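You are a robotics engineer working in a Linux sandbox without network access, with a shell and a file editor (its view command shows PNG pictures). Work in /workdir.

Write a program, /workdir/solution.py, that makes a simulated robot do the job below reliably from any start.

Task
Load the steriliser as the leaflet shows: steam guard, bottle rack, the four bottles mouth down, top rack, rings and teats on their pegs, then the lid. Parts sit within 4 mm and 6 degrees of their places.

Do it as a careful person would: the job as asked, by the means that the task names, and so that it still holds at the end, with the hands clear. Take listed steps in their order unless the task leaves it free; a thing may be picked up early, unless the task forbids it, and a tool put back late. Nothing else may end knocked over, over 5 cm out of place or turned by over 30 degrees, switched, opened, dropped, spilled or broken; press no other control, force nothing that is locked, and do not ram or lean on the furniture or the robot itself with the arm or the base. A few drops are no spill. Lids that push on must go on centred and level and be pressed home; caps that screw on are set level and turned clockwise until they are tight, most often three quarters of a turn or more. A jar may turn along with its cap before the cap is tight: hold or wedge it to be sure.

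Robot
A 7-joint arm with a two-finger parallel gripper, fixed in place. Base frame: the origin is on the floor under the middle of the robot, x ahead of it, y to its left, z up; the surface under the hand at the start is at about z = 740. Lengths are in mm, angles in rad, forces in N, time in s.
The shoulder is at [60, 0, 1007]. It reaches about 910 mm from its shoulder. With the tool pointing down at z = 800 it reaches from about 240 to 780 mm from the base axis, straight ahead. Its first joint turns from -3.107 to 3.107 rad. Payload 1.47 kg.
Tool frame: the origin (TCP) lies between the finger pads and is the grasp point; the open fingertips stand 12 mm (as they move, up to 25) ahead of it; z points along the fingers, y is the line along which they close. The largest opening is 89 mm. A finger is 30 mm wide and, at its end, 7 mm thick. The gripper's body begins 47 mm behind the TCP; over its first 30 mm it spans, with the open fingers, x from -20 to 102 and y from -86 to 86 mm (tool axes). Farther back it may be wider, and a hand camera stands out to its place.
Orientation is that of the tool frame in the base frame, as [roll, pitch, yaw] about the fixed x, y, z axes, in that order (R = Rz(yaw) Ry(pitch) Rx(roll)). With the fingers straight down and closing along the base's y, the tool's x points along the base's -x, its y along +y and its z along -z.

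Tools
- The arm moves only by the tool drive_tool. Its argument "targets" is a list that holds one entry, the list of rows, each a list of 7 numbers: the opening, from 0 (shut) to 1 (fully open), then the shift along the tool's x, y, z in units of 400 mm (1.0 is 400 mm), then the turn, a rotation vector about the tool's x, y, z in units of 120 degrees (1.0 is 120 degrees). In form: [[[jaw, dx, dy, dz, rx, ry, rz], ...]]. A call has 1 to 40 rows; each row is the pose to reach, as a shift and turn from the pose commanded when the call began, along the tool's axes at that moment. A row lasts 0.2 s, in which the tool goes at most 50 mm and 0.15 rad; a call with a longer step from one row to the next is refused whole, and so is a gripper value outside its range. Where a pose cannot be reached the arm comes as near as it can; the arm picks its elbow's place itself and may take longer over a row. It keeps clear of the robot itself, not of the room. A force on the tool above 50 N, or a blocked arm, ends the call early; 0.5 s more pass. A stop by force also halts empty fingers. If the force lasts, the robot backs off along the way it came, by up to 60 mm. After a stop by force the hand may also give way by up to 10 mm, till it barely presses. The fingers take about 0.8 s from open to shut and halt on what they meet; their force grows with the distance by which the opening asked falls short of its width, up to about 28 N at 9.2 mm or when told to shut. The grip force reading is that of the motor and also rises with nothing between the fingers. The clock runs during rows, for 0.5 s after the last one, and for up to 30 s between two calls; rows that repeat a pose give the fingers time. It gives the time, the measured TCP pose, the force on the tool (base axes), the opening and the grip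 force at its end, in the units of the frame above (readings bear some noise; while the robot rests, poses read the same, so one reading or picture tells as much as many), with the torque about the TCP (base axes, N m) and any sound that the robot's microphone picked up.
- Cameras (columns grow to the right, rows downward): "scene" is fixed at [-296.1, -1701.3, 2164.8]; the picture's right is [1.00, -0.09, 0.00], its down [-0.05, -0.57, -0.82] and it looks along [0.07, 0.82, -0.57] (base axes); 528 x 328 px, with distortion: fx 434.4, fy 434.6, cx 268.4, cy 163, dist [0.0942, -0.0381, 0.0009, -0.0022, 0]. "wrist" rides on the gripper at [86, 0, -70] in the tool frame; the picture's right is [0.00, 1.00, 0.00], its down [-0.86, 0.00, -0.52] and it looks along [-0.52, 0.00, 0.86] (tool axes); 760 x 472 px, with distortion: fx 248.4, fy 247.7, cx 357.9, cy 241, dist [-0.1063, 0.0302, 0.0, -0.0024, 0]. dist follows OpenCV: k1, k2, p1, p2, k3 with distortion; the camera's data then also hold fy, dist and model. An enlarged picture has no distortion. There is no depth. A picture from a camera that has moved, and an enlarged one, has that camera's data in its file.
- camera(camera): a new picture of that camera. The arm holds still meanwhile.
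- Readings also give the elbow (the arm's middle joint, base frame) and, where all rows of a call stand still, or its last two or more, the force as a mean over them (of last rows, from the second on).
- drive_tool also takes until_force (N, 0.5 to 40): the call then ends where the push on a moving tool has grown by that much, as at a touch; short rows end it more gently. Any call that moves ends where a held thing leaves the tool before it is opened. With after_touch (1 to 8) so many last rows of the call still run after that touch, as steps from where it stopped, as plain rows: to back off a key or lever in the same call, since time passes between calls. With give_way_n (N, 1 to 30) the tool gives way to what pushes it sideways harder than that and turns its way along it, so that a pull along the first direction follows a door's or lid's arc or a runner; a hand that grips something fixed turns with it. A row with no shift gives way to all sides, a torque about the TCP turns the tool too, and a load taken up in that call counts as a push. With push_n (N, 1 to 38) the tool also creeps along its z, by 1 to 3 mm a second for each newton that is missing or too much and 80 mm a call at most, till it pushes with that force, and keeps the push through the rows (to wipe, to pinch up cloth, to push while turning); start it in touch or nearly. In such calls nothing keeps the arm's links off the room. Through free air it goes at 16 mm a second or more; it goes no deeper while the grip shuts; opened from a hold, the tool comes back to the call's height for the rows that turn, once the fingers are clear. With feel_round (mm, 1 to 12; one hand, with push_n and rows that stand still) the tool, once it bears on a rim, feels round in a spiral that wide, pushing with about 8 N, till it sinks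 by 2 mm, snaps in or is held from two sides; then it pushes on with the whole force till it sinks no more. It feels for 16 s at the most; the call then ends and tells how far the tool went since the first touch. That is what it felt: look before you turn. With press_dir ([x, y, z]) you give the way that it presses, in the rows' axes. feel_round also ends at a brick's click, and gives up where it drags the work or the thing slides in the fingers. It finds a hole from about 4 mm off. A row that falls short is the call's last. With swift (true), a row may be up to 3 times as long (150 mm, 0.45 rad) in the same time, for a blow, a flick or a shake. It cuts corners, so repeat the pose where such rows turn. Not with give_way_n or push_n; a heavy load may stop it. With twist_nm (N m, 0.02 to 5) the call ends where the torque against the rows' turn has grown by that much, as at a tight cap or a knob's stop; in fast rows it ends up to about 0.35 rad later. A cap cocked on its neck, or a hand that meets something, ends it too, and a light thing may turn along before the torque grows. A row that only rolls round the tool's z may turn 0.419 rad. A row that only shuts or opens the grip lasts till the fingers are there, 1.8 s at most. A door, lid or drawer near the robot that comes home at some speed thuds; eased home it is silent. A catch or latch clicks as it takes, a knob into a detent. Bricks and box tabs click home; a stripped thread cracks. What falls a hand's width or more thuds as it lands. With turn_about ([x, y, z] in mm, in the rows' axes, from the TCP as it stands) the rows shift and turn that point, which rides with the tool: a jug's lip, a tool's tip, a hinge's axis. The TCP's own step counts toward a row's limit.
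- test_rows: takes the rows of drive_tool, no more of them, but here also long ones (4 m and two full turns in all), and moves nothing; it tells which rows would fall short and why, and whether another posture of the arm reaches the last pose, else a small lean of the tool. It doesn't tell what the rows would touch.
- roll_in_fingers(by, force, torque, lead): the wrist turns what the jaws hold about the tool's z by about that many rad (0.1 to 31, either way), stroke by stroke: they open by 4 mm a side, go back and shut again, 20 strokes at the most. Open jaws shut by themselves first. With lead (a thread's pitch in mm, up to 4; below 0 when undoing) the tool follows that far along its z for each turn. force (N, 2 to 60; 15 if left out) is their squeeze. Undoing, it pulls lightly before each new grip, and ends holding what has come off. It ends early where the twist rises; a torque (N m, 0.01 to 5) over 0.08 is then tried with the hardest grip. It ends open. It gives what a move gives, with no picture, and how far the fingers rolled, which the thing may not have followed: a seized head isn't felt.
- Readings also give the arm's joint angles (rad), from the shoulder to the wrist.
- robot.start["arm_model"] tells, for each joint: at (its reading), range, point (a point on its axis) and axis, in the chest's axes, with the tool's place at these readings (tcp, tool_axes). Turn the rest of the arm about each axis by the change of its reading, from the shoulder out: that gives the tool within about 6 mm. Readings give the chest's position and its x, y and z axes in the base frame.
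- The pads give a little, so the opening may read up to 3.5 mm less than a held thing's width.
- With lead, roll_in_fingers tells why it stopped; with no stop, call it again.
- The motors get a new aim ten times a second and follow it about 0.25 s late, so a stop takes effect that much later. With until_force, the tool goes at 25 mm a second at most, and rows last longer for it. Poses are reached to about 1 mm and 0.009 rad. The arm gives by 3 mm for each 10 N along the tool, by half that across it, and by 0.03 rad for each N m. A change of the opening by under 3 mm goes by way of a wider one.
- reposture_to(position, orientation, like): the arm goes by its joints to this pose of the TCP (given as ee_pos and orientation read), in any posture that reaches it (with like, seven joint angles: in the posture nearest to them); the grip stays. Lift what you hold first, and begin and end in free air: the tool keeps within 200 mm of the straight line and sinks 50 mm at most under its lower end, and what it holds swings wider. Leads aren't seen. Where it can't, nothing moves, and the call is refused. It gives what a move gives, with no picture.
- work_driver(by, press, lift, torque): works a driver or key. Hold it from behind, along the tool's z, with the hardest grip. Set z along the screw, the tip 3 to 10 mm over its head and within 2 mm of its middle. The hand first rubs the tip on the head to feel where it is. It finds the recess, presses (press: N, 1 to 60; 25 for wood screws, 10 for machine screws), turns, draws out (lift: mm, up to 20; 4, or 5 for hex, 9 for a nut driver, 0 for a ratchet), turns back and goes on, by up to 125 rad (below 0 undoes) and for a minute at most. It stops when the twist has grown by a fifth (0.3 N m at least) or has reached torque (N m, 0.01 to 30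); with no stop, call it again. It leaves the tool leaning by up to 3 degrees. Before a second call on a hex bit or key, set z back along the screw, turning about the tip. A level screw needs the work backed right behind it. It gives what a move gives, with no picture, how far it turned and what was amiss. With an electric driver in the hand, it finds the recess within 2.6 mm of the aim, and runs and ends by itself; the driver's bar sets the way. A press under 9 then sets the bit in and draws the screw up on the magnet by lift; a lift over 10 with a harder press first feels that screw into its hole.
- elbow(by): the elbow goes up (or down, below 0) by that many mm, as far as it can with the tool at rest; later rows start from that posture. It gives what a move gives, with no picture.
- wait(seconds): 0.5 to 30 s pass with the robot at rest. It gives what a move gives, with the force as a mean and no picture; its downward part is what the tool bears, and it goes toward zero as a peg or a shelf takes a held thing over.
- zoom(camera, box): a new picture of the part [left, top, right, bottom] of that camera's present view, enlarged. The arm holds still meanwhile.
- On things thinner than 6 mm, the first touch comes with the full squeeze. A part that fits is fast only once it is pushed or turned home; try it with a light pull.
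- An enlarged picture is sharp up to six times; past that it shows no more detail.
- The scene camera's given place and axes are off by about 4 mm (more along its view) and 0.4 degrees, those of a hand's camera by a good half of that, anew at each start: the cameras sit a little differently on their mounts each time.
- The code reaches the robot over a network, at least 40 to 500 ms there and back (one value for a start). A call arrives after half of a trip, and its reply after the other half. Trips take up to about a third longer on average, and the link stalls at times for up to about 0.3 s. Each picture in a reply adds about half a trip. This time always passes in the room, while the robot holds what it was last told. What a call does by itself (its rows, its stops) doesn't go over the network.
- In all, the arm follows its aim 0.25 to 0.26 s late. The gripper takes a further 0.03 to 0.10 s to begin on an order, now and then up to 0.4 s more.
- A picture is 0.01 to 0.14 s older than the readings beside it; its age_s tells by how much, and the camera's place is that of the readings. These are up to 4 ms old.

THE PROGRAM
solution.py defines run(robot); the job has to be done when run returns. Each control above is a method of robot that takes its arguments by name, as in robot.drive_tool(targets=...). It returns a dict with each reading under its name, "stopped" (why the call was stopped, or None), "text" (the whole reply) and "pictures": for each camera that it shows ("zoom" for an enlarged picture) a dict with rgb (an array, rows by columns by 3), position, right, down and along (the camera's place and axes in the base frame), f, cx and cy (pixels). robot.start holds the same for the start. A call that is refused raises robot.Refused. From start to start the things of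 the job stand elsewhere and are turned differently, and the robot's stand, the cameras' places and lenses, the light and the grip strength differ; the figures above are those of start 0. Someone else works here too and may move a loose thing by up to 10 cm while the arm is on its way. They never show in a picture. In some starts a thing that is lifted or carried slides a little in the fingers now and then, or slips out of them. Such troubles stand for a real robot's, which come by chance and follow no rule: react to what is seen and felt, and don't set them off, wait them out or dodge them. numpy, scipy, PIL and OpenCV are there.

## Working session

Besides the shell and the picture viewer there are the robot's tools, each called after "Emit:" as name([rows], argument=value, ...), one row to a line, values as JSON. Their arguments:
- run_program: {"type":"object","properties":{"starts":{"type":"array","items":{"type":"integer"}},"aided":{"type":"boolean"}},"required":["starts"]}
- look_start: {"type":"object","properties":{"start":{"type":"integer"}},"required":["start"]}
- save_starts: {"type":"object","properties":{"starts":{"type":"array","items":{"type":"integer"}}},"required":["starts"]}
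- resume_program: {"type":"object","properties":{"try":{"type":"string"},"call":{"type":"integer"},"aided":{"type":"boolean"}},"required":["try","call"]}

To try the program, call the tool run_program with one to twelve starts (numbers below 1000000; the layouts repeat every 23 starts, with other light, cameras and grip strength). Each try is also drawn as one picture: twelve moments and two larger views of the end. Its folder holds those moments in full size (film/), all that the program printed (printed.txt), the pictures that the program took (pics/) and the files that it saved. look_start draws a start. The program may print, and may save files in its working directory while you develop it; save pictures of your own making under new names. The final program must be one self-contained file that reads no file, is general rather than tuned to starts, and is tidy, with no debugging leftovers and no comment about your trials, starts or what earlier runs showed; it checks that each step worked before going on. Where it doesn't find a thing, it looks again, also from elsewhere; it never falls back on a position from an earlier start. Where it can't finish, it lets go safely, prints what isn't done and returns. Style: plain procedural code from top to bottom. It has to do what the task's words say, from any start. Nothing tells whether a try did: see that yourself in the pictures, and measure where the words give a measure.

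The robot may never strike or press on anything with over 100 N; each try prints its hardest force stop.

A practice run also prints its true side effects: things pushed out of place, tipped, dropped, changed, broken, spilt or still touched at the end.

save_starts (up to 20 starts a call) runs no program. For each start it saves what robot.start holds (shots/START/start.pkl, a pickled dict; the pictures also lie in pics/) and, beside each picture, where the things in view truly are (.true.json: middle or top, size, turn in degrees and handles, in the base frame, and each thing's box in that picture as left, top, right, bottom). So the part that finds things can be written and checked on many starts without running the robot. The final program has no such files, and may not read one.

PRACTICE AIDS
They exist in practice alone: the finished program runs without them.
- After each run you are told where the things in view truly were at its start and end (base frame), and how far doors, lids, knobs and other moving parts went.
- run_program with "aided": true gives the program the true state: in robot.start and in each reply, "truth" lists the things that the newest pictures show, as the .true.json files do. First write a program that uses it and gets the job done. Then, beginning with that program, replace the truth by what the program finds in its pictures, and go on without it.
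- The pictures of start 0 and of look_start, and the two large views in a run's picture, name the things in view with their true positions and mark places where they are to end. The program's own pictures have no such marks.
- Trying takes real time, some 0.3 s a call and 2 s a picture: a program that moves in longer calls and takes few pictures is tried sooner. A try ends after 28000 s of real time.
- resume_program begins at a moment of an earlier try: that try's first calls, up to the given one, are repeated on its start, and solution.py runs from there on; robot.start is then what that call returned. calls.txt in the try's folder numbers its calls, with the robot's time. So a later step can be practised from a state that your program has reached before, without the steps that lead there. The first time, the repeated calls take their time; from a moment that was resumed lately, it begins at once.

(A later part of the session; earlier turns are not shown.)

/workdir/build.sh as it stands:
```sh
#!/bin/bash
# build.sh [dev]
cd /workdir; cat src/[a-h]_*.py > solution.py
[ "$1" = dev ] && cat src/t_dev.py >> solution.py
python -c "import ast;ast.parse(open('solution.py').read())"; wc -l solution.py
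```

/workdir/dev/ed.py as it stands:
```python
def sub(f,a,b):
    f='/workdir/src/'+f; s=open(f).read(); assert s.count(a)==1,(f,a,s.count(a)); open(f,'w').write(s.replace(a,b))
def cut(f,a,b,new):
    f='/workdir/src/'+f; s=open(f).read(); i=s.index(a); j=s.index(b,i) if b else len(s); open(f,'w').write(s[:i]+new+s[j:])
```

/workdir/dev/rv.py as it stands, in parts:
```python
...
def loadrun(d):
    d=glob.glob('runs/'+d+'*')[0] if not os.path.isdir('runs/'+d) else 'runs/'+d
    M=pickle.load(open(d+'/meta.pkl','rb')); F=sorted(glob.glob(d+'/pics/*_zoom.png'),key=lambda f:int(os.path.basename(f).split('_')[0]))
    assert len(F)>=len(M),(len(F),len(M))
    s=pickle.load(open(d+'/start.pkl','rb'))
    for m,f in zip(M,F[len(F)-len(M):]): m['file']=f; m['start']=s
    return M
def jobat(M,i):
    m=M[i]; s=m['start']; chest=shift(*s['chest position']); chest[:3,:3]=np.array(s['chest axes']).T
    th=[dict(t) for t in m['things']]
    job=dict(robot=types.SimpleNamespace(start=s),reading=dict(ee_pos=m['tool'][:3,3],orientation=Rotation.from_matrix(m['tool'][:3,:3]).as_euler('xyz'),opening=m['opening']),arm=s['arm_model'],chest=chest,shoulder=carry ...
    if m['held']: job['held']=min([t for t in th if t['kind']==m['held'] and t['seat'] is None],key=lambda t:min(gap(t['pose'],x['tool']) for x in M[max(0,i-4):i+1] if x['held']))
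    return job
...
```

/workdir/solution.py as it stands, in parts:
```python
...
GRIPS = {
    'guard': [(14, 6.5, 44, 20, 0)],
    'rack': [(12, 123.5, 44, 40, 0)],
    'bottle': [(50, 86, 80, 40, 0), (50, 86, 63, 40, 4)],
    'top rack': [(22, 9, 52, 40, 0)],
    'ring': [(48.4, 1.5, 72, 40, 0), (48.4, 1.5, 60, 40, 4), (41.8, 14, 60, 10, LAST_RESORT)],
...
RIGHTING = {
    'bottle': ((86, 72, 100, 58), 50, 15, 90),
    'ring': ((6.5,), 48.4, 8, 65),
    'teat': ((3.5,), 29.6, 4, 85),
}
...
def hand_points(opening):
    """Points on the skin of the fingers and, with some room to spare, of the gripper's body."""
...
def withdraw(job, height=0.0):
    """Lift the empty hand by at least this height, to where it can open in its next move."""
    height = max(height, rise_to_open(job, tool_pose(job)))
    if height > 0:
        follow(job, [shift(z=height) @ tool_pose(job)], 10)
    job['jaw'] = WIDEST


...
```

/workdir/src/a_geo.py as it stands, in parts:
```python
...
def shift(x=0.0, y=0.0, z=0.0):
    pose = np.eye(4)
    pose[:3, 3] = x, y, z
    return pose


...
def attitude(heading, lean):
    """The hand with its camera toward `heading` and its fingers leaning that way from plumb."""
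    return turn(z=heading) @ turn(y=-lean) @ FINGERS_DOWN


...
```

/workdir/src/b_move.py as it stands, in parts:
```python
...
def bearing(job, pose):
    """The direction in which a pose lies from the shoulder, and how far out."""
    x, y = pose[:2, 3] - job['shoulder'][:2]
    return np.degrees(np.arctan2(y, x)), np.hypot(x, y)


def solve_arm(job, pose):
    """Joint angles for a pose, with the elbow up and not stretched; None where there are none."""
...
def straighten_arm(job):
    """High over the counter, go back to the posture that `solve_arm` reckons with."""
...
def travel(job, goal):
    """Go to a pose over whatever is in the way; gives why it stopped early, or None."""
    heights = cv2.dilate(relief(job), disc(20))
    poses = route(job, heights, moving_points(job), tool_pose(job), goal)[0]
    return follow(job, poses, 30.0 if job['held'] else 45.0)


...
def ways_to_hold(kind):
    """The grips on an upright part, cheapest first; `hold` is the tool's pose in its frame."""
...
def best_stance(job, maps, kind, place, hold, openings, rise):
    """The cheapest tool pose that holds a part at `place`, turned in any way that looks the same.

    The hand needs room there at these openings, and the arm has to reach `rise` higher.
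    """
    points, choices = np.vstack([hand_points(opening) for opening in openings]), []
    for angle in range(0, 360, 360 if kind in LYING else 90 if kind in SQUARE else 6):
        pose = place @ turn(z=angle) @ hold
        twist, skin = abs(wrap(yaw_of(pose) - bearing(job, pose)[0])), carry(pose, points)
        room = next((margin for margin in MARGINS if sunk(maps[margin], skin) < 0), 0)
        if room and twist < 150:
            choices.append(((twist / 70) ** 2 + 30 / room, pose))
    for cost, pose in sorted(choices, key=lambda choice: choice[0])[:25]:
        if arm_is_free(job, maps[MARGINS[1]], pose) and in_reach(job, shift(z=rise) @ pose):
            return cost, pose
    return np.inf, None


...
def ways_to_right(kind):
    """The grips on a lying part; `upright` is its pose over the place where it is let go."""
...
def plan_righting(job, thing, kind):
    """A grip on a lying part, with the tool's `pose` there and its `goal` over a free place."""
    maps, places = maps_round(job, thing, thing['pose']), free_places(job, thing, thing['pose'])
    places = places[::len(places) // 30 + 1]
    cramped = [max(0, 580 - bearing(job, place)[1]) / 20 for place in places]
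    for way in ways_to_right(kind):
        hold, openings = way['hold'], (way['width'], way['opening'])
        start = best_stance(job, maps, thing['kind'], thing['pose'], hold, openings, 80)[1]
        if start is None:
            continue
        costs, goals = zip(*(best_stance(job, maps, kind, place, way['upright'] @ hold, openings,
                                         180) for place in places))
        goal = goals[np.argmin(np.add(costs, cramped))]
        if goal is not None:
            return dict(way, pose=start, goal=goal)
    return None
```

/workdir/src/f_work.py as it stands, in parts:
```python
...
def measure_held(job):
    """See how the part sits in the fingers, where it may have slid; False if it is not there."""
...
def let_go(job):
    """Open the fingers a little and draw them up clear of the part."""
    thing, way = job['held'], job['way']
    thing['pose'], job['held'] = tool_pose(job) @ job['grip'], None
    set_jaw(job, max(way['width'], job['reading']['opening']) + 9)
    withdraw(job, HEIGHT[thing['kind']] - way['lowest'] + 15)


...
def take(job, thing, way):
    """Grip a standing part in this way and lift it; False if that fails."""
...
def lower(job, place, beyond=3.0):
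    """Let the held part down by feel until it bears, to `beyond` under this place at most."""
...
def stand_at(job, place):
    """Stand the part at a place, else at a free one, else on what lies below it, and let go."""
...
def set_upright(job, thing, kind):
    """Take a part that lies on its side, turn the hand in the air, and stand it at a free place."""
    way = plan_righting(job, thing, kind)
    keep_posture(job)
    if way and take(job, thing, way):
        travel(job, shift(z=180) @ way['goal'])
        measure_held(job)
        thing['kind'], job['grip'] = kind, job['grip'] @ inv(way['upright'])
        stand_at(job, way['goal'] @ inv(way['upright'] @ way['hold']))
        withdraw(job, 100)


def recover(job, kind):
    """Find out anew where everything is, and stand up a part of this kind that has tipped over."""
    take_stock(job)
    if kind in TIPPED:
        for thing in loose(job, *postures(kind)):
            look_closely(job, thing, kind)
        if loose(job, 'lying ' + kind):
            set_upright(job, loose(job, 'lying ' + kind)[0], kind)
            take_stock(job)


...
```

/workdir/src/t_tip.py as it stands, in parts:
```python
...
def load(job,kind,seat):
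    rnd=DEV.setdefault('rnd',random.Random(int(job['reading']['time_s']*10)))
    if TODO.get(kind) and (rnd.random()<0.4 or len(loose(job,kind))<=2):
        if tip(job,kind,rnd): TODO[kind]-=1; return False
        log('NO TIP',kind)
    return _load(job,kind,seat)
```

```bash
cd /workdir; export OMP_NUM_THREADS=1; python - <<'EOF'
import sys,glob,os; sys.path.insert(0,'dev')
from rv import *
A=[]
for d in sorted(glob.glob('runs/01[56]*')+glob.glob('runs/026*')+glob.glob('runs/019*')):
    if not os.path.exists(d+'/meta.pkl'): continue
    M=pickle.load(open(d+'/meta.pkl','rb'))
    for i,m in enumerate(M):
        if m.get('joints') is not None:
            A.append(m['joints'])
            if abs(m['joints'][4])>1.6 or m['joints'][5]<0.3: print(d[5:],i,m['tag'],m['held'],np.round(m['joints'],2).tolist(),m['tool'][:3,3].round(),'lean %.0f'%np.degrees(np.arcsin(m['tool'][2,0])))
A=np.array(A); print(len(A)); print(np.percentile(A,[0,0.5,5,50,95,99.5,100],axis=0).round(2))
M=loadrun('030_start26'); job=jobat(M,147)
for lean,z in ((70,835),(65,770),(45,770),(50,790)):
  for out in (400,500,600,700):
    row=[]
    for tw in (0,20,40,60,75,90,110):
        r=[]
        for dz in (0,180):
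            P=shift(*job['shoulder'][:2])@shift(out,0,z+dz)@attitude(tw,lean); s=solve_arm(job,P)
            r.append('   none   ' if s is None else '%5.2f,%4.2f'%(s[4],s[5]))
        row.append('/'.join(r))
    print(lean,out,' | '.join(row))
EOF
```

```text
015_start26 20 check_seat None [0.84, -0.42, 0.12, 2.96, 0.08, 0.06, 0.01] [287. 301. 882.] lean 31
015_start27 13 calibrate None [0.72, -0.27, -0.0, 2.78, -0.22, -0.15, 0.18] [393. 324. 952.] lean 45
015_start27 100 look_at None [0.5, 0.52, -0.18, 2.01, 0.26, 0.27, -0.2] [637. 186. 794.] lean 20
015_start27 112 look_at None [1.12, -0.1, -0.42, 2.97, -0.12, -0.43, -0.01] [349. 284. 852.] lean 40
015_start27 113 look_at None [1.1, 0.16, -0.44, 2.94, -0.27, -0.66, 0.12] [351. 282. 812.] lean 40
015_start27 114 look_at None [1.07, 0.3, -0.42, 2.91, -0.29, -0.78, 0.16] [352. 282. 789.] lean 40
015_start27 115 measure_held teat [1.08, 0.15, -0.43, 2.94, -0.27, -0.66, 0.12] [351. 281. 814.] lean 40
015_start28 13 calibrate None [0.3, -0.08, 0.13, 2.58, 0.08, -0.15, -0.06] [542. 206. 952.] lean 45
015_start28 20 check_seat None [-0.29, 0.26, 0.64, 2.28, -0.56, 0.14, 0.39] [582. 220. 882.] lean 31
015_start28 65 look_at None [-0.0, 0.62, -0.09, 1.93, 0.18, 0.25, -0.13] [680. -63. 768.] lean 20
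015_start28 93 look_at None [0.39, -0.03, -0.4, 2.74, -0.04, 0.25, 0.02] [434.  -1. 791.] lean 10
015_start28 114 look_at None [0.3, 0.02, 0.0, 2.7, 0.08, 0.25, -0.2] [429. 113. 788.] lean 10
015_start29 13 calibrate None [0.98, -0.23, -0.04, 2.74, -0.07, -0.15, 0.04] [337. 388. 952.] lean 45
015_start29 20 check_seat None [0.91, 0.05, 0.04, 2.5, 0.07, 0.05, -0.08] [358. 419. 883.] lean 31
015_start29 114 look_at None [1.2, -0.02, 0.09, 2.75, -0.01, 0.24, 0.05] [163. 358. 788.] lean 10
015_start29 131 look_at None [0.64, 0.03, -0.05, 2.5, 0.07, 0.26, -0.11] [456. 264. 857.] lean 20
015_start29 132 look_at None [0.64, 0.14, -0.04, 2.52, 0.08, 0.14, -0.11] [456. 262. 817.] lean 20
015_start29 133 look_at None [0.59, 0.21, 0.01, 2.52, 0.14, 0.06, -0.16] [456. 262. 793.] lean 20
015_start29 134 measure_held teat [0.61, 0.13, -0.01, 2.52, 0.1, 0.14, -0.13] [455. 262. 817.] lean 20
015_start29 140 look_at None [0.34, 0.14, -0.14, 2.54, 0.05, 0.29, -0.04] [485.  84. 788.] lean 10
015_start30 51 look_at None [0.32, 1.01, -0.06, 1.16, 0.22, 0.28, -0.19] [849. 222. 852.] lean 40
015_start31 13 calibrate None [0.29, -0.19, 0.02, 2.7, 0.35, -0.17, -0.29] [533. 110. 951.] lean 45
015_start31 20 check_seat None [-1.98, -0.13, 2.27, 2.44, 0.47, 0.09, -0.34] [570. 119. 882.] lean 31
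015_start31 91 look_at None [0.0, -0.4, 0.13, 2.94, 0.17, 0.25, -0.13] [405.  32. 852.] lean 20
015_start31 92 look_at None [0.04, -0.22, 0.1, 2.96, 0.2, 0.05, -0.17] [405.  29. 814.] lean 20
015_start31 93 look_at None [0.17, -0.1, -0.03, 2.96, 0.25, -0.08, -0.21] [404.  28. 789.] lean 20
015_start31 94 measure_held teat [0.06, -0.23, 0.06, 2.96, 0.19, 0.07, -0.16] [406.  30. 814.] lean 20
015_start31 99 look_at None [0.23, 0.04, 0.21, 2.6, 0.73, 0.29, -1.3] [444. 178. 811.] lean 20
015_start31 100 look_at None [0.22, 0.11, 0.23, 2.59, 0.83, 0.23, -1.4] [444. 178. 789.] lean 20
015_start31 101 measure_held teat [0.22, 0.02, 0.21, 2.61, 0.72, 0.3, -1.28] [442. 178. 814.] lean 20
015_start32 77 look_at None [-0.08, 0.03, -0.56, 2.56, 0.48, 0.26, -0.77] [ 418. -277.  838.] lean 20
015_start32 78 look_at None [-0.15, 0.17, -0.46, 2.51, 0.87, 0.22, -1.1] [ 417. -280.  800.] lean 20
015_start32 79 look_at None [-0.23, 0.26, -0.35, 2.47, 1.12, 0.18, -1.32] [ 417. -280.  774.] lean 20
015_start32 80 measure_held ring [-0.17, 0.18, -0.43, 2.51, 0.91, 0.21, -1.14] [ 417. -280.  797.] lean 20
015_start32 85 look_at None [-0.08, 0.54, -0.02, 1.96, 0.04, 0.29, -0.04] [675. -66. 797.] lean 20
015_start32 86 look_at None [-0.08, 0.6, -0.02, 1.96, 0.05, 0.23, -0.04] [674. -65. 769.] lean 20
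015_start32 87 measure_held ring [-0.08, 0.55, -0.02, 1.96, 0.04, 0.28, -0.03] [674. -65. 793.] lean 20
015_start34 72 look_at None [-0.19, 0.62, -0.13, 1.92, 0.25, 0.26, -0.19] [ 652. -198.  770.] lean 20
015_start34 86 look_at None [0.22, -0.21, -1.26, 2.9, -0.71, 0.2, 0.29] [ 275. -230.  769.] lean 10
015_start44 13 calibrate None [0.35, -0.65, 0.02, 3.05, 0.04, -0.04, -0.02] [416. 132. 950.] lean 45
015_start44 20 check_seat None [0.17, -0.25, 0.25, 2.82, 0.19, 0.02, -0.07] [453. 147. 882.] lean 31
015_start44 106 look_at None [-0.7, 0.11, -0.29, 2.59, 0.15, 0.28, -0.18] [ 286. -352.  788.] lean 10
015_start46 13 calibrate None [0.47, -0.42, 0.11, 2.88, 0.5, -0.12, -0.38] [445. 183. 952.] lean 45
015_start46 20 check_seat None [-1.86, 0.11, 2.19, 2.61, -0.74, 0.08, 0.65] [483. 200. 882.] lean 31
015_start46 88 look_at None [0.11, 0.65, -0.16, 1.88, -0.07, 0.29, 0.38] [692. -33. 770.] lean 20
015_start46 95 look_at None [0.28, -0.06, 0.2, 2.85, 0.55, 0.26, -1.31] [348. 142. 767.] lean 10
015_start46 102 look_at None [-0.49, -0.26, -0.0, 3.0, -0.01, 0.23, 0.05] [ 325. -142.  790.] lean 10
015_start47 13 calibrate None [-0.0, -0.0, 0.28, 2.5, 0.03, -0.14, -0.02] [587. 145. 952.] lean 45
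015_start47 20 check_seat None [-0.1, 0.27, 0.32, 2.22, -0.36, 0.14, 0.27] [625. 150. 881.] lean 31
015_start48 13 calibrate None [0.25, -0.44, 0.11, 2.9, 0.46, -0.12, -0.35] [470.  94. 950.] lean 45
015_start48 20 check_seat None [-0.6, -0.16, 0.96, 2.64, 0.79, 0.09, -0.63] [506. 103. 882.] lean 31
015_start48 74 look_at None [-0.3, -0.38, 0.8, 2.97, -0.46, -0.03, 1.0] [385. 154. 834.] lean 30
015_start48 75 look_at None [-0.94, -0.43, 1.38, 2.92, -0.81, -0.23, 1.36] [386. 154. 795.] lean 30
015_start48 76 look_at None [-1.19, -0.57, 1.66, 2.92, -0.71, -0.42, 1.36] [383. 152. 771.] lean 30
015_start48 77 measure_held ring [-0.97, -0.45, 1.4, 2.93, -0.78, -0.28, 1.33] [385. 153. 794.] lean 30
016_start35 13 calibrate None [-0.57, 0.01, 0.66, 2.48, -0.19, -0.13, 0.16] [606.  69. 952.] lean 45
016_start35 20 check_seat None [-0.23, 0.29, 0.32, 2.19, -0.51, 0.15, 0.45] [646.  74. 880.] lean 31
016_start35 78 look_at None [-0.17, 0.2, 0.45, 2.48, 0.6, 0.25, -1.25] [502. 135. 796.] lean 20
016_start35 79 look_at None [-0.17, 0.29, 0.46, 2.47, 0.6, 0.16, -1.26] [502. 134. 769.] lean 20
016_start35 80 measure_held ring [-0.16, 0.21, 0.44, 2.48, 0.57, 0.24, -1.22] [502. 134. 793.] lean 20
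016_start36 13 calibrate None [1.1, -0.12, -0.02, 2.63, 0.39, -0.17, -0.33] [338. 423. 951.] lean 45
016_start36 20 check_seat None [0.51, 0.18, 0.44, 2.35, -0.21, 0.09, 0.09] [367. 459. 882.] lean 31
016_start36 70 look_at None [0.97, -0.29, -0.04, 2.92, -0.04, 0.16, 0.03] [268. 288. 835.] lean 20
016_start36 71 look_at None [0.96, -0.1, -0.03, 2.93, -0.04, -0.03, 0.03] [270. 288. 795.] lean 20
016_start36 72 look_at None [0.95, 0.04, 0.01, 2.93, 0.05, -0.18, -0.03] [269. 288. 769.] lean 20
016_start36 73 measure_held ring [0.88, -0.09, 0.09, 2.94, 0.08, -0.06, -0.05] [270. 289. 794.] lean 20
016_start36 91 look_at None [0.79, -0.51, -0.21, 3.01, -0.3, 0.3, 0.23] [318. 198. 852.] lean 20
016_start36 92 look_at None [0.72, -0.33, -0.19, 3.05, -0.35, 0.06, 0.24] [316. 190. 812.] lean 20
016_start36 93 look_at None [0.52, -0.17, -0.0, 3.04, -0.39, -0.08, 0.29] [317. 191. 789.] lean 20
016_start36 94 measure_held teat [0.7, -0.33, -0.17, 3.05, -0.35, 0.08, 0.25] [317. 190. 814.] lean 20
016_start52 13 calibrate None [1.01, -0.21, 0.05, 2.72, 0.44, -0.16, -0.35] [335. 391. 950.] lean 45
016_start52 20 check_seat None [0.42, 0.06, 0.5, 2.49, -0.19, 0.06, 0.14] [357. 421. 883.] lean 31
016_start52 114 look_at None [1.53, -0.02, -0.25, 2.75, -0.03, 0.24, 0.06] [163. 359. 789.] lean 10
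016_start53 20 check_seat None [-1.6, 0.53, 2.17, 2.82, -1.23, 0.28, 0.82] [323. 280. 882.] lean 31
016_start53 40 look_at None [0.23, 1.0, 0.06, 1.16, -0.01, 0.28, -0.06] [848. 224. 852.] lean 40
016_start53 66 look_at None [0.74, -0.12, -0.83, 2.71, 0.08, 0.18, -0.39] [477. -21. 836.] lean 20
016_start53 67 look_at None [0.91, 0.14, -0.86, 2.62, 1.06, 0.17, -1.16] [477. -26. 794.] lean 20
016_start53 68 look_at None [0.84, 0.26, -0.75, 2.56, 1.4, 0.21, -1.44] [476. -24. 769.] lean 20
016_start53 69 measure_held ring [0.93, 0.14, -0.87, 2.62, 1.08, 0.17, -1.17] [477. -26. 794.] lean 20
016_start56 13 calibrate None [0.88, -0.3, 0.03, 2.79, 0.5, -0.15, -0.4] [379. 325. 951.] lean 45
016_start56 19 measure_held guard [0.06, 0.3, 0.69, 2.3, -0.63, 0.29, 0.49] [432. 378. 838.] lean 21
016_start56 20 check_seat None [-0.21, 0.0, 0.98, 2.56, -0.18, 0.04, 0.17] [409. 354. 882.] lean 31
016_start56 114 look_at None [0.48, 0.06, -0.16, 2.64, 0.04, 0.26, -0.03] [443. 127. 788.] lean 10
016_start60 13 calibrate None [0.39, -0.26, 0.06, 2.77, 0.37, -0.17, -0.29] [497. 163. 951.] lean 45
016_start60 20 check_seat None [-1.58, -0.11, 2.01, 2.49, 0.49, 0.07, -0.35] [539. 175. 883.] lean 31
016_start60 71 look_at None [0.09, 0.04, -0.08, 2.65, 0.87, 0.23, -1.35] [469. -10. 799.] lean 20
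016_start60 72 look_at None [0.08, 0.14, -0.03, 2.61, 1.1, 0.18, -1.54] [469. -10. 773.] lean 20
016_start60 73 measure_held ring [0.09, 0.04, -0.08, 2.65, 0.88, 0.22, -1.35] [468. -10. 798.] lean 20
016_start61 13 calibrate None [0.92, -0.48, 0.01, 2.95, 0.05, -0.12, -0.05] [314. 327. 950.] lean 45
016_start61 20 check_seat None [-1.62, 0.14, 2.42, 2.66, -0.64, 0.07, 0.52] [338. 361. 882.] lean 31
016_start61 91 look_at None [1.34, -0.38, -0.78, 3.13, -0.07, -0.36, -0.38] [322. 238. 852.] lean 40
016_start61 92 look_at None [2.33, -0.2, -1.83, 3.1, -0.22, -0.65, -0.3] [324. 236. 813.] lean 40
016_start61 93 look_at None [2.66, -0.4, -2.09, 3.07, 0.04, -0.77, -0.55] [323. 237. 789.] lean 40
016_start61 94 measure_held teat [2.26, -0.18, -1.76, 3.1, -0.22, -0.63, -0.28] [323. 236. 814.] lean 40
016_start61 95 look_at teat [2.49, 0.92, -2.18, 2.38, -1.84, -1.02, 2.1] [ 308.  336. 1009.] lean 40
016_start61 96 measure_held teat [2.17, 0.7, -1.9, 2.25, -1.76, -0.89, 1.94] [392. 342. 983.] lean 39
016_start61 97 check_seat None [1.49, 0.84, -1.53, 1.27, -2.18, -1.6, 2.53] [ 400.  348. 1054.] lean 10
016_start61 107 look_at None [0.77, -0.29, 0.03, 3.04, 0.04, 0.22, -0.09] [264. 204. 788.] lean 10
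016_start62 13 calibrate None [0.16, -0.37, 0.08, 2.84, 0.39, -0.12, -0.29] [496.  63. 953.] lean 45
016_start62 20 check_seat None [-0.27, -0.05, 0.44, 2.62, 0.25, 0.03, -0.23] [536.  65. 882.] lean 31
016_start62 51 look_at None [0.1, -0.36, 0.16, 2.91, 0.18, 0.23, -0.12] [410.  78. 852.] lean 20
016_start62 84 look_at None [-0.73, 0.67, -0.1, 1.84, 0.18, 0.29, -0.13] [ 490. -476.  769.] lean 20
016_start62 96 look_at None [-0.33, -0.37, 0.42, 2.92, -0.25, 0.3, 0.94] [397.  -4. 834.] lean 20
016_start62 97 look_at None [-0.66, -0.22, 0.68, 2.92, -0.54, 0.14, 1.17] [397.  -7. 798.] lean 20
016_start62 98 look_at None [-1.4, -0.15, 1.32, 2.86, -1.01, 0.04, 1.58] [395.  -6. 770.] lean 20
016_start62 99 measure_held ring [-0.69, -0.21, 0.7, 2.92, -0.58, 0.12, 1.21] [396.  -6. 794.] lean 20
016_start62 103 look_at None [-0.09, -0.05, -0.33, 2.59, -0.07, 0.24, 0.06] [ 474. -181.  856.] lean 20
016_start62 104 look_at None [-0.1, 0.09, -0.3, 2.6, 0.14, 0.12, -0.12] [ 474. -185.  816.] lean 20
016_start62 105 look_at None [-0.17, 0.16, -0.2, 2.6, 0.28, 0.04, -0.22] [ 473. -184.  793.] lean 20
016_start62 106 measure_held teat [-0.09, 0.08, -0.31, 2.6, 0.13, 0.12, -0.1] [ 473. -185.  818.] lean 20
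016_start62 126 look_at None [-0.37, -0.25, -0.04, 3.0, -0.07, 0.22, 0.07] [ 336. -114.  788.] lean 10
016_start63 13 calibrate None [0.61, -0.47, 0.14, 2.92, 0.61, -0.11, -0.46] [403. 228. 950.] lean 45
016_start63 20 check_seat None [-0.21, -0.2, 0.93, 2.65, 0.93, 0.12, -0.78] [434. 248. 883.] lean 31
016_start63 84 look_at None [0.08, 0.33, -0.07, 2.18, 0.05, 0.29, -0.02] [626.   5. 833.] lean 20
016_start63 85 look_at None [0.07, 0.41, -0.05, 2.19, 0.06, 0.19, -0.03] [624.   5. 796.] lean 20
016_start63 86 look_at None [0.04, 0.48, -0.03, 2.18, 0.07, 0.13, -0.05] [625.   5. 769.] lean 20
016_start63 87 measure_held ring [0.08, 0.42, -0.06, 2.18, 0.11, 0.19, -0.08] [625.   5. 794.] lean 20
016_start63 93 look_at None [-0.39, -0.28, -0.26, 3.02, -0.21, 0.23, 0.06] [ 304. -160.  788.] lean 10
016_start63 99 look_at None [0.35, -0.19, 0.55, 2.83, -1.66, 0.39, 2.38] [312. 247. 812.] lean 40
016_start63 100 look_at None [0.35, -0.07, 0.57, 2.8, -1.8, 0.47, 2.53] [312. 247. 789.] lean 40
016_start63 101 measure_held teat [0.36, -0.21, 0.55, 2.83, -1.63, 0.38, 2.36] [312. 247. 815.] lean 40
016_start63 103 measure_held teat [1.1, -0.26, -0.48, 2.54, -0.62, 0.14, 0.53] [450. 315. 985.] lean 41
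016_start63 113 look_at None [0.34, 0.42, -0.13, 2.11, 0.18, 0.27, -0.15] [630. 116. 812.] lean 20
016_start63 114 look_at None [0.33, 0.47, -0.12, 2.12, 0.2, 0.21, -0.16] [628. 115. 790.] lean 20
016_start63 115 measure_held teat [0.35, 0.41, -0.14, 2.12, 0.18, 0.27, -0.13] [628. 116. 814.] lean 20
016_start64 13 calibrate None [0.15, -0.38, 0.04, 2.87, 0.23, -0.15, -0.17] [493.  59. 951.] lean 45
016_start64 20 check_seat None [-0.2, -0.06, 0.34, 2.63, 0.03, 0.03, 0.02] [534.  63. 882.] lean 31
016_start64 78 look_at None [-0.25, 0.3, -0.11, 2.3, 0.69, 0.29, -1.09] [ 539. -188.  798.] lean 20
016_start64 79 look_at None [-0.3, 0.37, -0.05, 2.28, 0.77, 0.24, -1.18] [ 539. -188.  773.] lean 20
016_start64 80 measure_held ring [-0.26, 0.3, -0.11, 2.3, 0.68, 0.29, -1.09] [ 539. -187.  799.] lean 20
016_start64 93 look_at None [-0.24, -0.09, -0.36, 2.82, -0.05, 0.23, -0.03] [ 353. -192.  788.] lean 10
016_start64 114 look_at None [-0.45, 0.06, -0.29, 2.66, 0.07, 0.26, -0.07] [ 351. -272.  787.] lean 10
016_start65 13 calibrate None [0.91, -0.84, 0.03, 3.04, 0.04, 0.16, -0.02] [281. 293. 980.] lean 45
016_start65 29 check_seat None [0.68, -0.26, 0.38, 2.82, 0.63, 0.04, -0.47] [310. 330. 881.] lean 31
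016_start65 72 look_at None [0.25, -0.08, 0.12, 2.7, -0.02, 0.18, 0.06] [456. 150. 839.] lean 20
016_start65 73 look_at None [0.22, 0.05, 0.09, 2.71, -0.32, 0.03, 0.31] [452. 150. 800.] lean 20
016_start65 74 look_at None [0.35, 0.16, -0.08, 2.69, -0.46, -0.06, 0.43] [453. 150. 774.] lean 20
016_start65 75 measure_held ring [0.17, 0.06, 0.15, 2.71, -0.27, 0.03, 0.27] [453. 149. 798.] lean 20
016_start66 13 calibrate None [0.48, -0.35, 0.06, 2.84, 0.41, -0.14, -0.32] [460. 185. 949.] lean 45
016_start66 20 check_seat None [-0.22, -0.05, 0.7, 2.61, 0.23, 0.03, -0.19] [498. 201. 883.] lean 31
016_start66 63 look_at None [0.65, -0.37, -0.05, 2.98, -0.02, 0.18, -0.02] [337. 194. 836.] lean 20
016_start66 64 look_at None [0.6, -0.16, 0.02, 3.0, -0.03, -0.05, 0.02] [334. 198. 794.] lean 20
016_start66 65 look_at None [0.55, -0.0, 0.09, 2.98, 0.04, -0.19, -0.03] [335. 198. 769.] lean 20
016_start66 66 measure_held ring [0.63, -0.15, -0.04, 2.99, -0.07, -0.05, 0.04] [336. 197. 794.] lean 20
016_start66 93 look_at None [-0.35, -0.19, -0.33, 2.93, -0.21, 0.22, 0.15] [ 318. -186.  788.] lean 10
019_start58 13 calibrate None [0.13, 0.01, 0.0, 2.49, -0.0, -0.14, 0.0] [606.  70. 951.] lean 45
019_start58 30 check_seat None [-0.04, 0.27, 0.14, 2.2, -0.29, 0.13, 0.28] [647.  75. 881.] lean 31
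019_start58 74 look_at None [-0.36, -0.0, -0.2, 2.71, 0.9, 0.23, -1.42] [ 380. -216.  794.] lean 20
019_start58 75 look_at None [-0.36, 0.11, -0.16, 2.66, 1.22, 0.2, -1.7] [ 380. -216.  768.] lean 20
019_start58 76 measure_held ring [-0.35, 0.0, -0.2, 2.7, 0.95, 0.22, -1.46] [ 381. -216.  794.] lean 20
019_start58 94 look_at None [-0.7, 0.61, 0.59, 1.93, 0.74, 0.24, -1.48] [700. -76. 835.] lean 40
019_start58 95 look_at None [-0.71, 0.71, 0.62, 1.91, 0.74, 0.16, -1.55] [700. -78. 795.] lean 40
019_start58 96 look_at None [-0.71, 0.79, 0.63, 1.89, 0.74, 0.12, -1.59] [701. -78. 770.] lean 40
019_start58 97 measure_held ring [-0.71, 0.72, 0.62, 1.91, 0.73, 0.16, -1.55] [701. -80. 793.] lean 40
019_start58 117 look_at None [-0.26, 0.13, -0.21, 2.54, 0.09, 0.3, -0.02] [ 442. -200.  792.] lean 10
019_start58 124 look_at None [-0.15, -0.19, -0.09, 2.94, -0.06, 0.22, 0.02] [368. -72. 788.] lean 10
019_start70 13 calibrate None [0.24, -0.01, 0.0, 2.52, -0.08, -0.15, 0.07] [583. 141. 949.] lean 45
019_start70 39 check_seat None [-0.09, 0.26, 0.32, 2.23, -0.32, 0.13, 0.23] [624. 151. 882.] lean 31
019_start70 98 look_at None [0.28, 0.21, -0.44, 2.54, 0.36, 0.24, -0.27] [481. -89. 771.] lean 10
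019_start75 13 calibrate None [0.97, -0.24, 0.08, 2.74, 0.37, -0.15, -0.28] [331. 387. 952.] lean 45
019_start75 20 check_seat None [0.38, 0.07, 0.54, 2.49, -0.16, 0.05, 0.1] [361. 421. 882.] lean 31
019_start75 114 look_at None [0.11, 0.14, 0.08, 2.54, -0.04, 0.27, 0.02] [485.  84. 787.] lean 10
019_start79 13 calibrate None [0.81, -0.31, 0.01, 2.81, 0.13, -0.14, -0.1] [380. 324. 953.] lean 45
019_start79 20 check_seat None [0.96, 0.01, -0.17, 2.56, -0.01, 0.04, 0.02] [409. 356. 882.] lean 31
019_start79 70 look_at None [0.57, -0.33, 0.5, 2.92, 0.24, 0.19, 0.11] [266. 289. 837.] lean 20
019_start79 71 look_at None [0.21, -0.15, 0.83, 2.93, 0.04, -0.02, 0.27] [265. 288. 794.] lean 20
019_start79 72 look_at None [-0.87, -0.11, 1.85, 2.92, -0.12, -0.16, 0.39] [267. 287. 769.] lean 20
019_start79 73 measure_held ring [0.28, -0.13, 0.69, 2.94, -0.14, -0.03, 0.39] [267. 287. 794.] lean 20
019_start85 13 calibrate None [0.19, -0.35, 0.01, 2.85, 0.24, -0.15, -0.2] [498.  60. 951.] lean 45
019_start85 20 check_seat None [-0.05, -0.04, 0.22, 2.61, 0.24, 0.03, -0.22] [537.  65. 881.] lean 31
019_start85 90 look_at None [-0.43, 0.28, 0.16, 2.41, 0.77, 0.27, -1.43] [ 513. -123.  773.] lean 20
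019_start85 111 look_at None [-0.45, -0.26, 0.08, 3.0, 0.04, 0.22, 0.0] [ 335. -114.  788.] lean 10
019_start88 13 calibrate None [0.92, -0.82, 0.01, 3.04, 0.04, 0.14, -0.03] [282. 295. 980.] lean 45
019_start88 20 check_seat None [0.75, -0.26, 0.27, 2.83, 0.42, 0.03, -0.31] [309. 330. 881.] lean 31
019_start88 66 look_at None [0.76, -0.19, -0.8, 2.73, 0.3, 0.28, -0.96] [454.   9. 834.] lean 20
019_start88 67 look_at None [1.08, 0.03, -1.03, 2.68, 0.95, 0.26, -1.47] [453.   8. 795.] lean 20
019_start88 69 measure_held ring [1.12, 0.05, -1.06, 2.67, 0.99, 0.27, -1.51] [454.   8. 794.] lean 20
026_start104 13 calibrate None [0.08, -0.0, 0.06, 2.51, 0.03, -0.15, -0.03] [601.  71. 951.] lean 45
026_start104 20 check_seat None [-0.27, 0.29, 0.36, 2.19, -0.5, 0.16, 0.43] [648.  74. 883.] lean 31
026_start104 63 look_at None [-0.29, 0.61, 0.02, 1.79, 0.34, 0.24, -0.49] [ 717. -190.  836.] lean 30
026_start104 64 look_at None [-0.32, 0.7, 0.06, 1.77, 0.36, 0.17, -0.53] [ 718. -194.  794.] lean 30
026_start104 65 look_at None [-0.33, 0.76, 0.07, 1.77, 0.36, 0.11, -0.53] [ 717. -194.  768.] lean 30
026_start104 66 measure_held ring [-0.31, 0.7, 0.04, 1.77, 0.35, 0.16, -0.51] [ 718. -194.  794.] lean 30
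026_start104 92 look_at None [-0.26, -0.34, -0.01, 3.07, -0.24, 0.07, 0.28] [367. -71. 812.] lean 20
026_start104 93 look_at None [-0.44, -0.2, 0.15, 3.06, -0.29, -0.08, 0.32] [366. -72. 789.] lean 20
026_start104 94 measure_held teat [-0.25, -0.35, -0.02, 3.06, -0.25, 0.09, 0.28] [368. -71. 814.] lean 20
026_start104 100 look_at None [-0.2, 0.13, -0.27, 2.54, 0.08, 0.3, -0.01] [ 443. -200.  792.] lean 10
026_start109 13 calibrate None [0.6, -0.48, 0.16, 2.93, 0.57, -0.11, -0.42] [401. 230. 951.] lean 45
026_start109 20 check_seat None [-0.27, -0.2, 0.99, 2.64, 0.96, 0.12, -0.8] [436. 248. 882.] lean 31
026_start109 82 look_at None [0.26, 0.43, -0.22, 2.18, 0.35, 0.21, -0.25] [624.   3. 795.] lean 20
026_start109 83 look_at None [0.22, 0.49, -0.17, 2.17, 0.38, 0.14, -0.28] [625.   4. 768.] lean 20
026_start109 84 measure_held ring [0.26, 0.43, -0.22, 2.18, 0.34, 0.2, -0.24] [625.   5. 792.] lean 20
026_start109 96 look_at None [-0.1, 0.5, -0.38, 2.08, 0.54, 0.27, -0.38] [ 568. -287.  796.] lean 20
026_start109 97 look_at None [-0.16, 0.56, -0.31, 2.08, 0.59, 0.21, -0.42] [ 567. -286.  767.] lean 20
026_start109 98 measure_held ring [-0.13, 0.5, -0.36, 2.08, 0.54, 0.28, -0.39] [ 566. -289.  792.] lean 20
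026_start109 104 look_at None [-0.22, -0.3, -0.51, 3.0, -0.45, 0.26, 0.23] [ 304. -162.  788.] lean 10
026_start109 109 look_at None [0.03, -0.61, 0.99, 2.98, -0.53, 0.08, 1.45] [312. 251. 854.] lean 40
026_start109 110 look_at None [0.26, -0.21, 0.65, 2.83, -1.64, 0.37, 2.38] [312. 246. 812.] lean 40
026_start109 111 look_at None [0.25, -0.07, 0.68, 2.8, -1.79, 0.47, 2.53] [312. 248. 789.] lean 40
026_start109 112 measure_held teat [0.26, -0.22, 0.65, 2.83, -1.61, 0.36, 2.34] [311. 248. 814.] lean 40
026_start109 130 look_at None [0.25, 0.41, -0.05, 2.12, 0.09, 0.26, -0.09] [629. 113. 812.] lean 20
026_start109 131 look_at None [0.25, 0.46, -0.04, 2.12, 0.09, 0.2, -0.08] [629. 116. 790.] lean 20
026_start109 132 measure_held teat [0.25, 0.41, -0.05, 2.12, 0.08, 0.26, -0.08] [630. 114. 813.] lean 20
026_start121 13 calibrate None [0.9, -0.23, 0.02, 2.75, -0.14, -0.16, 0.11] [334. 388. 952.] lean 45
026_start121 20 check_seat None [0.92, 0.05, 0.04, 2.5, 0.02, 0.06, -0.04] [358. 419. 882.] lean 31
026_start121 89 measure_held ring [0.0, -0.41, 0.94, 2.52, -0.04, 0.26, 0.61] [374. 380. 985.] lean 40
026_start127 13 calibrate None [-0.54, 0.01, 0.65, 2.49, -0.02, -0.15, 0.01] [606.  67. 951.] lean 45
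026_start127 20 check_seat None [-0.28, 0.29, 0.37, 2.18, -0.54, 0.17, 0.48] [646.  75. 882.] lean 31
026_start127 63 look_at None [-0.14, -0.19, -0.34, 2.79, 1.29, 0.08, -1.55] [ 378. -211.  835.] lean 30
026_start127 64 look_at None [-0.1, 0.0, -0.4, 2.67, 1.86, 0.15, -2.11] [ 378. -215.  795.] lean 30
026_start127 65 look_at None [-0.11, 0.12, -0.42, 2.63, 2.05, 0.23, -2.31] [ 378. -216.  768.] lean 30
026_start127 66 measure_held ring [-0.1, 0.02, -0.4, 2.67, 1.86, 0.15, -2.12] [ 377. -215.  793.] lean 30
026_start127 91 look_at None [-0.4, 0.7, 0.27, 1.82, 1.23, 0.3, -1.89] [701. -79. 766.] lean 40
026_start127 96 look_at None [0.28, -0.01, -0.09, 2.64, 0.04, 0.17, -0.06] [493.  81. 835.] lean 20
026_start127 97 look_at None [0.26, 0.12, -0.04, 2.65, 0.17, 0.03, -0.16] [492.  80. 795.] lean 20
026_start127 98 look_at None [0.17, 0.22, 0.06, 2.64, 0.22, -0.08, -0.22] [492.  81. 767.] lean 20
026_start127 99 measure_held ring [0.27, 0.13, -0.05, 2.65, 0.18, 0.01, -0.17] [493.  80. 793.] lean 20
026_start127 112 look_at None [-0.12, -0.2, -0.14, 2.94, -0.08, 0.22, 0.03] [367. -72. 788.] lean 10
026_start127 117 look_at None [-0.33, 0.1, -0.36, 2.41, 0.07, 0.28, -0.02] [ 445. -324.  858.] lean 20
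026_start127 118 look_at None [-0.39, 0.22, -0.28, 2.42, 0.22, 0.16, -0.14] [ 444. -326.  815.] lean 20
026_start127 119 look_at None [-0.42, 0.28, -0.24, 2.41, 0.27, 0.11, -0.16] [ 444. -326.  794.] lean 20
026_start127 120 measure_held teat [-0.36, 0.22, -0.31, 2.41, 0.2, 0.18, -0.11] [ 444. -326.  818.] lean 20
026_start127 126 look_at None [-0.14, 0.13, -0.32, 2.55, 0.1, 0.3, -0.03] [ 442. -199.  792.] lean 10
026_start129 13 calibrate None [0.31, -0.24, -0.02, 2.76, -0.22, -0.16, 0.18] [502. 162. 951.] lean 45
026_start129 20 check_seat None [-1.95, -0.06, 2.34, 2.52, 0.2, 0.04, -0.12] [538. 176. 882.] lean 31
026_start129 93 look_at None [-0.06, -0.21, 0.19, 2.95, 0.15, 0.22, -0.12] [371.  28. 787.] lean 10
026_start129 107 look_at None [0.19, -0.22, -0.4, 2.95, -0.32, 0.23, 0.2] [369. -35. 789.] lean 10
026_start129 115 look_at None [0.36, -0.31, -0.21, 2.99, -0.39, -0.06, 0.22] [414. 102. 852.] lean 30
026_start129 116 look_at None [0.09, -0.1, 0.08, 3.02, -0.27, -0.3, 0.14] [409.  98. 812.] lean 30
026_start129 117 look_at None [0.08, 0.03, 0.15, 3.01, -0.09, -0.42, 0.01] [409.  98. 790.] lean 30
026_start129 118 measure_held teat [0.08, -0.11, 0.09, 3.01, -0.28, -0.3, 0.15] [409.  99. 813.] lean 30
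026_start131 13 calibrate None [0.16, -0.37, 0.01, 2.86, 0.13, -0.13, -0.1] [496.  63. 952.] lean 45
026_start131 20 check_seat None [-0.3, -0.05, 0.49, 2.62, 0.27, 0.03, -0.24] [535.  65. 881.] lean 31
026_start131 89 look_at None [-0.5, 0.2, 0.24, 2.45, 0.62, 0.24, -1.19] [ 514. -124.  799.] lean 20
026_start131 90 look_at None [-0.54, 0.28, 0.28, 2.44, 0.71, 0.18, -1.27] [ 515. -125.  773.] lean 20
026_start131 91 measure_held ring [-0.51, 0.21, 0.24, 2.45, 0.64, 0.24, -1.19] [ 516. -125.  797.] lean 20
026_start131 95 look_at None [-0.67, -0.05, 0.26, 2.59, 0.03, 0.25, -0.01] [ 474. -181.  856.] lean 20
026_start131 96 look_at None [-0.67, 0.08, 0.23, 2.6, -0.13, 0.11, 0.1] [ 473. -185.  816.] lean 20
026_start131 97 look_at None [-0.62, 0.16, 0.16, 2.6, -0.24, 0.04, 0.19] [ 474. -183.  794.] lean 20
026_start131 98 measure_held teat [-0.69, 0.08, 0.25, 2.6, -0.11, 0.12, 0.08] [ 474. -184.  818.] lean 20
4805
[[-2.41 -1.52 -2.18  0.74 -2.18 -1.6  -2.31]
 [-1.99 -1.09 -0.91  0.83 -0.89 -0.16 -1.74]
 [-0.46 -0.96 -0.46  1.06 -0.42  0.31 -1.03]
 [ 0.31  0.14  0.02  1.88  0.    0.98 -0.01]
 [ 1.2   0.89  0.6   2.75  0.42  1.28  1.15]
 [ 1.57  1.07  2.34  3.01  0.99  1.5   2.15]
 [ 2.66  1.24  2.55  3.13  2.05  1.78  2.53]]
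70 400    none   /   none    |    none   / 1.98,0.45 |  1.85,1.12/ 1.53,1.03 |  1.42,1.25/ 1.27,1.39 |  1.17,1.37/ 1.10,1.59 |  0.96,1.51/ 0.95,1.76 |  0.73,1.70/ 0.78,1.99
70 500  0.00,-1.40/ 0.00,-0.78 |  2.50,0.92/ 2.16,0.49 |  1.94,1.04/ 1.66,0.92 |  1.49,1.22/ 1.35,1.29 |  1.23,1.37/ 1.17,1.52 |  1.02,1.55/ 1.03,1.74 |  0.81,1.82/ 0.88,2.05
70 600  0.00,-1.15/ 0.00,-0.70 |  2.50,0.80/ 2.17,0.47 |  1.95,0.96/ 1.68,0.85 |  1.51,1.18/ 1.37,1.23 |  1.26,1.38/ 1.21,1.50 |  1.07,1.62/ 1.09,1.77 |    none   /   none   
70 700  0.00,-0.90/ 0.00,-0.56 |  2.43,0.65/ 2.06,0.41 |  1.88,0.87/ 1.63,0.81 |  1.47,1.16/ 1.35,1.21 |  1.25,1.42/ 1.22,1.52 |    none   /   none    |    none   /   none   
65 400    none   /   none    |    none   / 2.14,0.49 |    none   / 1.59,0.94 |  1.48,1.14/ 1.26,1.26 |  1.20,1.23/ 1.07,1.44 |  0.97,1.35/ 0.91,1.60 |  0.72,1.53/ 0.72,1.82
65 500  0.00,-1.39/ 0.00,-0.86 |    none   / 2.25,0.51 |  1.99,0.99/ 1.70,0.85 |  1.52,1.12/ 1.34,1.18 |  1.24,1.25/ 1.14,1.40 |  1.00,1.42/ 0.97,1.61 |  0.77,1.67/ 0.80,1.89
65 600  0.00,-1.12/ 0.00,-0.73 |  2.52,0.77/ 2.22,0.47 |  1.97,0.90/ 1.69,0.80 |  1.50,1.09/ 1.35,1.14 |  1.23,1.28/ 1.16,1.39 |  1.02,1.51/ 1.01,1.65 |    none   /   none   
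65 700  0.00,-0.86/ 0.00,-0.57 |  2.43,0.61/ 2.08,0.39 |  1.87,0.81/ 1.61,0.76 |  1.44,1.08/ 1.31,1.14 |  1.19,1.34/ 1.15,1.44 |    none   /   none    |    none   /   none   
45 400  0.00,-1.04/-0.00,-0.09 |  2.47,0.48/ 1.20,0.23 |  1.88,0.62/ 1.12,0.67 |  1.41,0.77/ 0.97,1.00 |  1.13,0.90/ 0.85,1.20 |  0.89,1.02/ 0.73,1.36 |  0.65,1.19/ 0.58,1.56
45 500  0.00,-0.78/-0.00,-0.16 |  2.37,0.39/ 1.35,0.22 |  1.80,0.57/ 1.17,0.61 |  1.35,0.77/ 1.00,0.95 |  1.08,0.93/ 0.87,1.17 |  0.87,1.09/ 0.75,1.38 |  0.64,1.32/ 0.60,1.63
45 600  0.00,-0.56/-0.00,-0.11 |  2.15,0.29/ 1.22,0.24 |  1.62,0.53/ 1.12,0.61 |  1.23,0.78/ 0.97,0.96 |  1.01,0.99/ 0.86,1.21 |  0.82,1.21/ 0.76,1.46 |  0.63,1.53/ 0.64,1.81
45 700  0.00,-0.33/-0.00,0.02 |  1.73,0.23/ 0.97,0.30 |  1.37,0.53/ 0.99,0.66 |  1.08,0.85/ 0.89,1.03 |  0.90,1.12/ 0.81,1.33 |    none   /   none    |    none   /   none   
50 400  0.00,-1.16/-0.00,-0.16 |  2.46,0.56/ 1.35,0.25 |  1.87,0.71/ 1.20,0.74 |  1.40,0.87/ 1.03,1.09 |  1.12,1.00/ 0.90,1.29 |  0.90,1.14/ 0.78,1.46 |  0.66,1.31/ 0.62,1.67
50 500  0.00,-0.89/ 0.00,-0.25 |  2.41,0.47/ 1.53,0.24 |  1.83,0.65/ 1.27,0.66 |  1.38,0.86/ 1.07,1.02 |  1.11,1.02/ 0.93,1.25 |  0.90,1.20/ 0.81,1.46 |  0.67,1.44/ 0.66,1.74
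50 600  0.00,-0.67/ 0.00,-0.20 |  2.26,0.37/ 1.43,0.25 |  1.70,0.60/ 1.23,0.65 |  1.29,0.86/ 1.05,1.01 |  1.06,1.07/ 0.93,1.28 |  0.87,1.30/ 0.82,1.54 |  0.68,1.65/ 0.72,1.94
50 700  0.00,-0.44/-0.00,-0.08 |  1.95,0.28/ 1.19,0.28 |  1.50,0.58/ 1.12,0.67 |  1.16,0.91/ 0.99,1.07 |  0.97,1.18/ 0.89,1.38 |    none   /   none    |    none   /   none   
```

```bash
cd /workdir/dev; python - <<'EOF'
from ed import *
sub('b_move.py',"""    places = places[::len(places) // 30 + 1]
    cramped = [max(0, 580 - bearing(job, place)[1]) / 20 for place in places]
""","")
sub('b_move.py',"""        costs, goals = zip(*(best_stance(job, maps, kind, place, way['upright'] @ hold, openings,
                                         180) for place in places))
        goal = goals[np.argmin(np.add(costs, cramped))]
""","""        stances = [best_stance(job, maps, kind, place, way['upright'] @ hold, openings, 180)
                   for place in places[::len(places) // 30 + 1]]
        goal = min(stances, key=lambda stance: stance[0])[1]
""")
sub('b_move.py',"""    The hand needs room there at these openings, and the arm has to reach `rise` higher.
    \"\"\"
    points, choices = np.vstack([hand_points(opening) for opening in openings]), []
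""","""    The hand needs room there at these openings, and the arm has to reach `rise` higher. A hand
    that leans far out should come from the side, or the wrist would have to flip over.
    \"\"\"
    points, choices = np.vstack([hand_points(opening) for opening in openings]), []
    easiest, scope = (65, 25) if (place @ hold)[2, 0] > 0.7 else (0, 70)
""")
sub('b_move.py',"""            choices.append(((twist / 70) ** 2 + 30 / room, pose))""","""            choices.append((((twist - easiest) / scope) ** 2 + 30 / room, pose))""")
sub('f_work.py',"""    if way and take(job, thing, way):
        travel(job, shift(z=180) @ way['goal'])
""","""    if way and take(job, thing, way):
        straighten_arm(job)
        travel(job, shift(z=180) @ way['goal'])
""")
EOF
cd ..; awk 'length>100' src/[a-f]_*.py; ./build.sh dev; cat src/t_tip.py >> solution.py; python - <<'EOF'
import sys; sys.path.insert(0,'dev')
from rv import *
for k in GRIPS: print(k, max(w['hold'][2,0] for w in ways_to_hold(k)))
for k in RIGHTING: print(k, sorted({round((w['upright']@w['hold'])[2,0],2) for w in ways_to_right(k)}))
EOF
```

```text
1488 solution.py
guard 0.3420201433256687
rack 0.6427876096865393
bottle 0.6427876096865393
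top rack 0.6427876096865393
ring 0.6427876096865393
teat 0.6427876096865393
lid 0.6427876096865393
bottle [np.float64(-0.77), np.float64(-0.64), np.float64(-0.5), np.float64(0.87), np.float64(0.94), np.float64(0.98)]
ring [np.float64(-0.42), np.float64(-0.26), np.float64(-0.09), np.float64(0.57), np.float64(0.71), np.float64(0.82)]
teat [np.float64(-0.71), np.float64(-0.57), np.float64(-0.42), np.float64(0.82), np.float64(0.91), np.float64(0.97)]
```

```bash
cd /workdir/dev; python - <<'EOF'
from ed import *
cut('f_work.py',"""    if way and take(job, thing, way):
        straighten_arm(job)""","""def recover(""","""    if not way or not take(job, thing, way):
        return
    straighten_arm(job)
    arrived = not travel(job, shift(z=180) @ way['goal']) and measure_held(job)
    thing['kind'], job['grip'] = kind, job['grip'] @ inv(way['upright'])
    place = way['goal'] @ inv(way['upright'] @ way['hold'])
    if arrived and lower(job, place) < 15:
        let_go(job)
    else:
        stand_at(job, place)
    withdraw(job, 100)


""")
EOF
cd ..; awk 'length>100' src/[a-f]_*.py; ./build.sh dev; cat src/t_tip.py >> solution.py
```

```text
1492 solution.py
```

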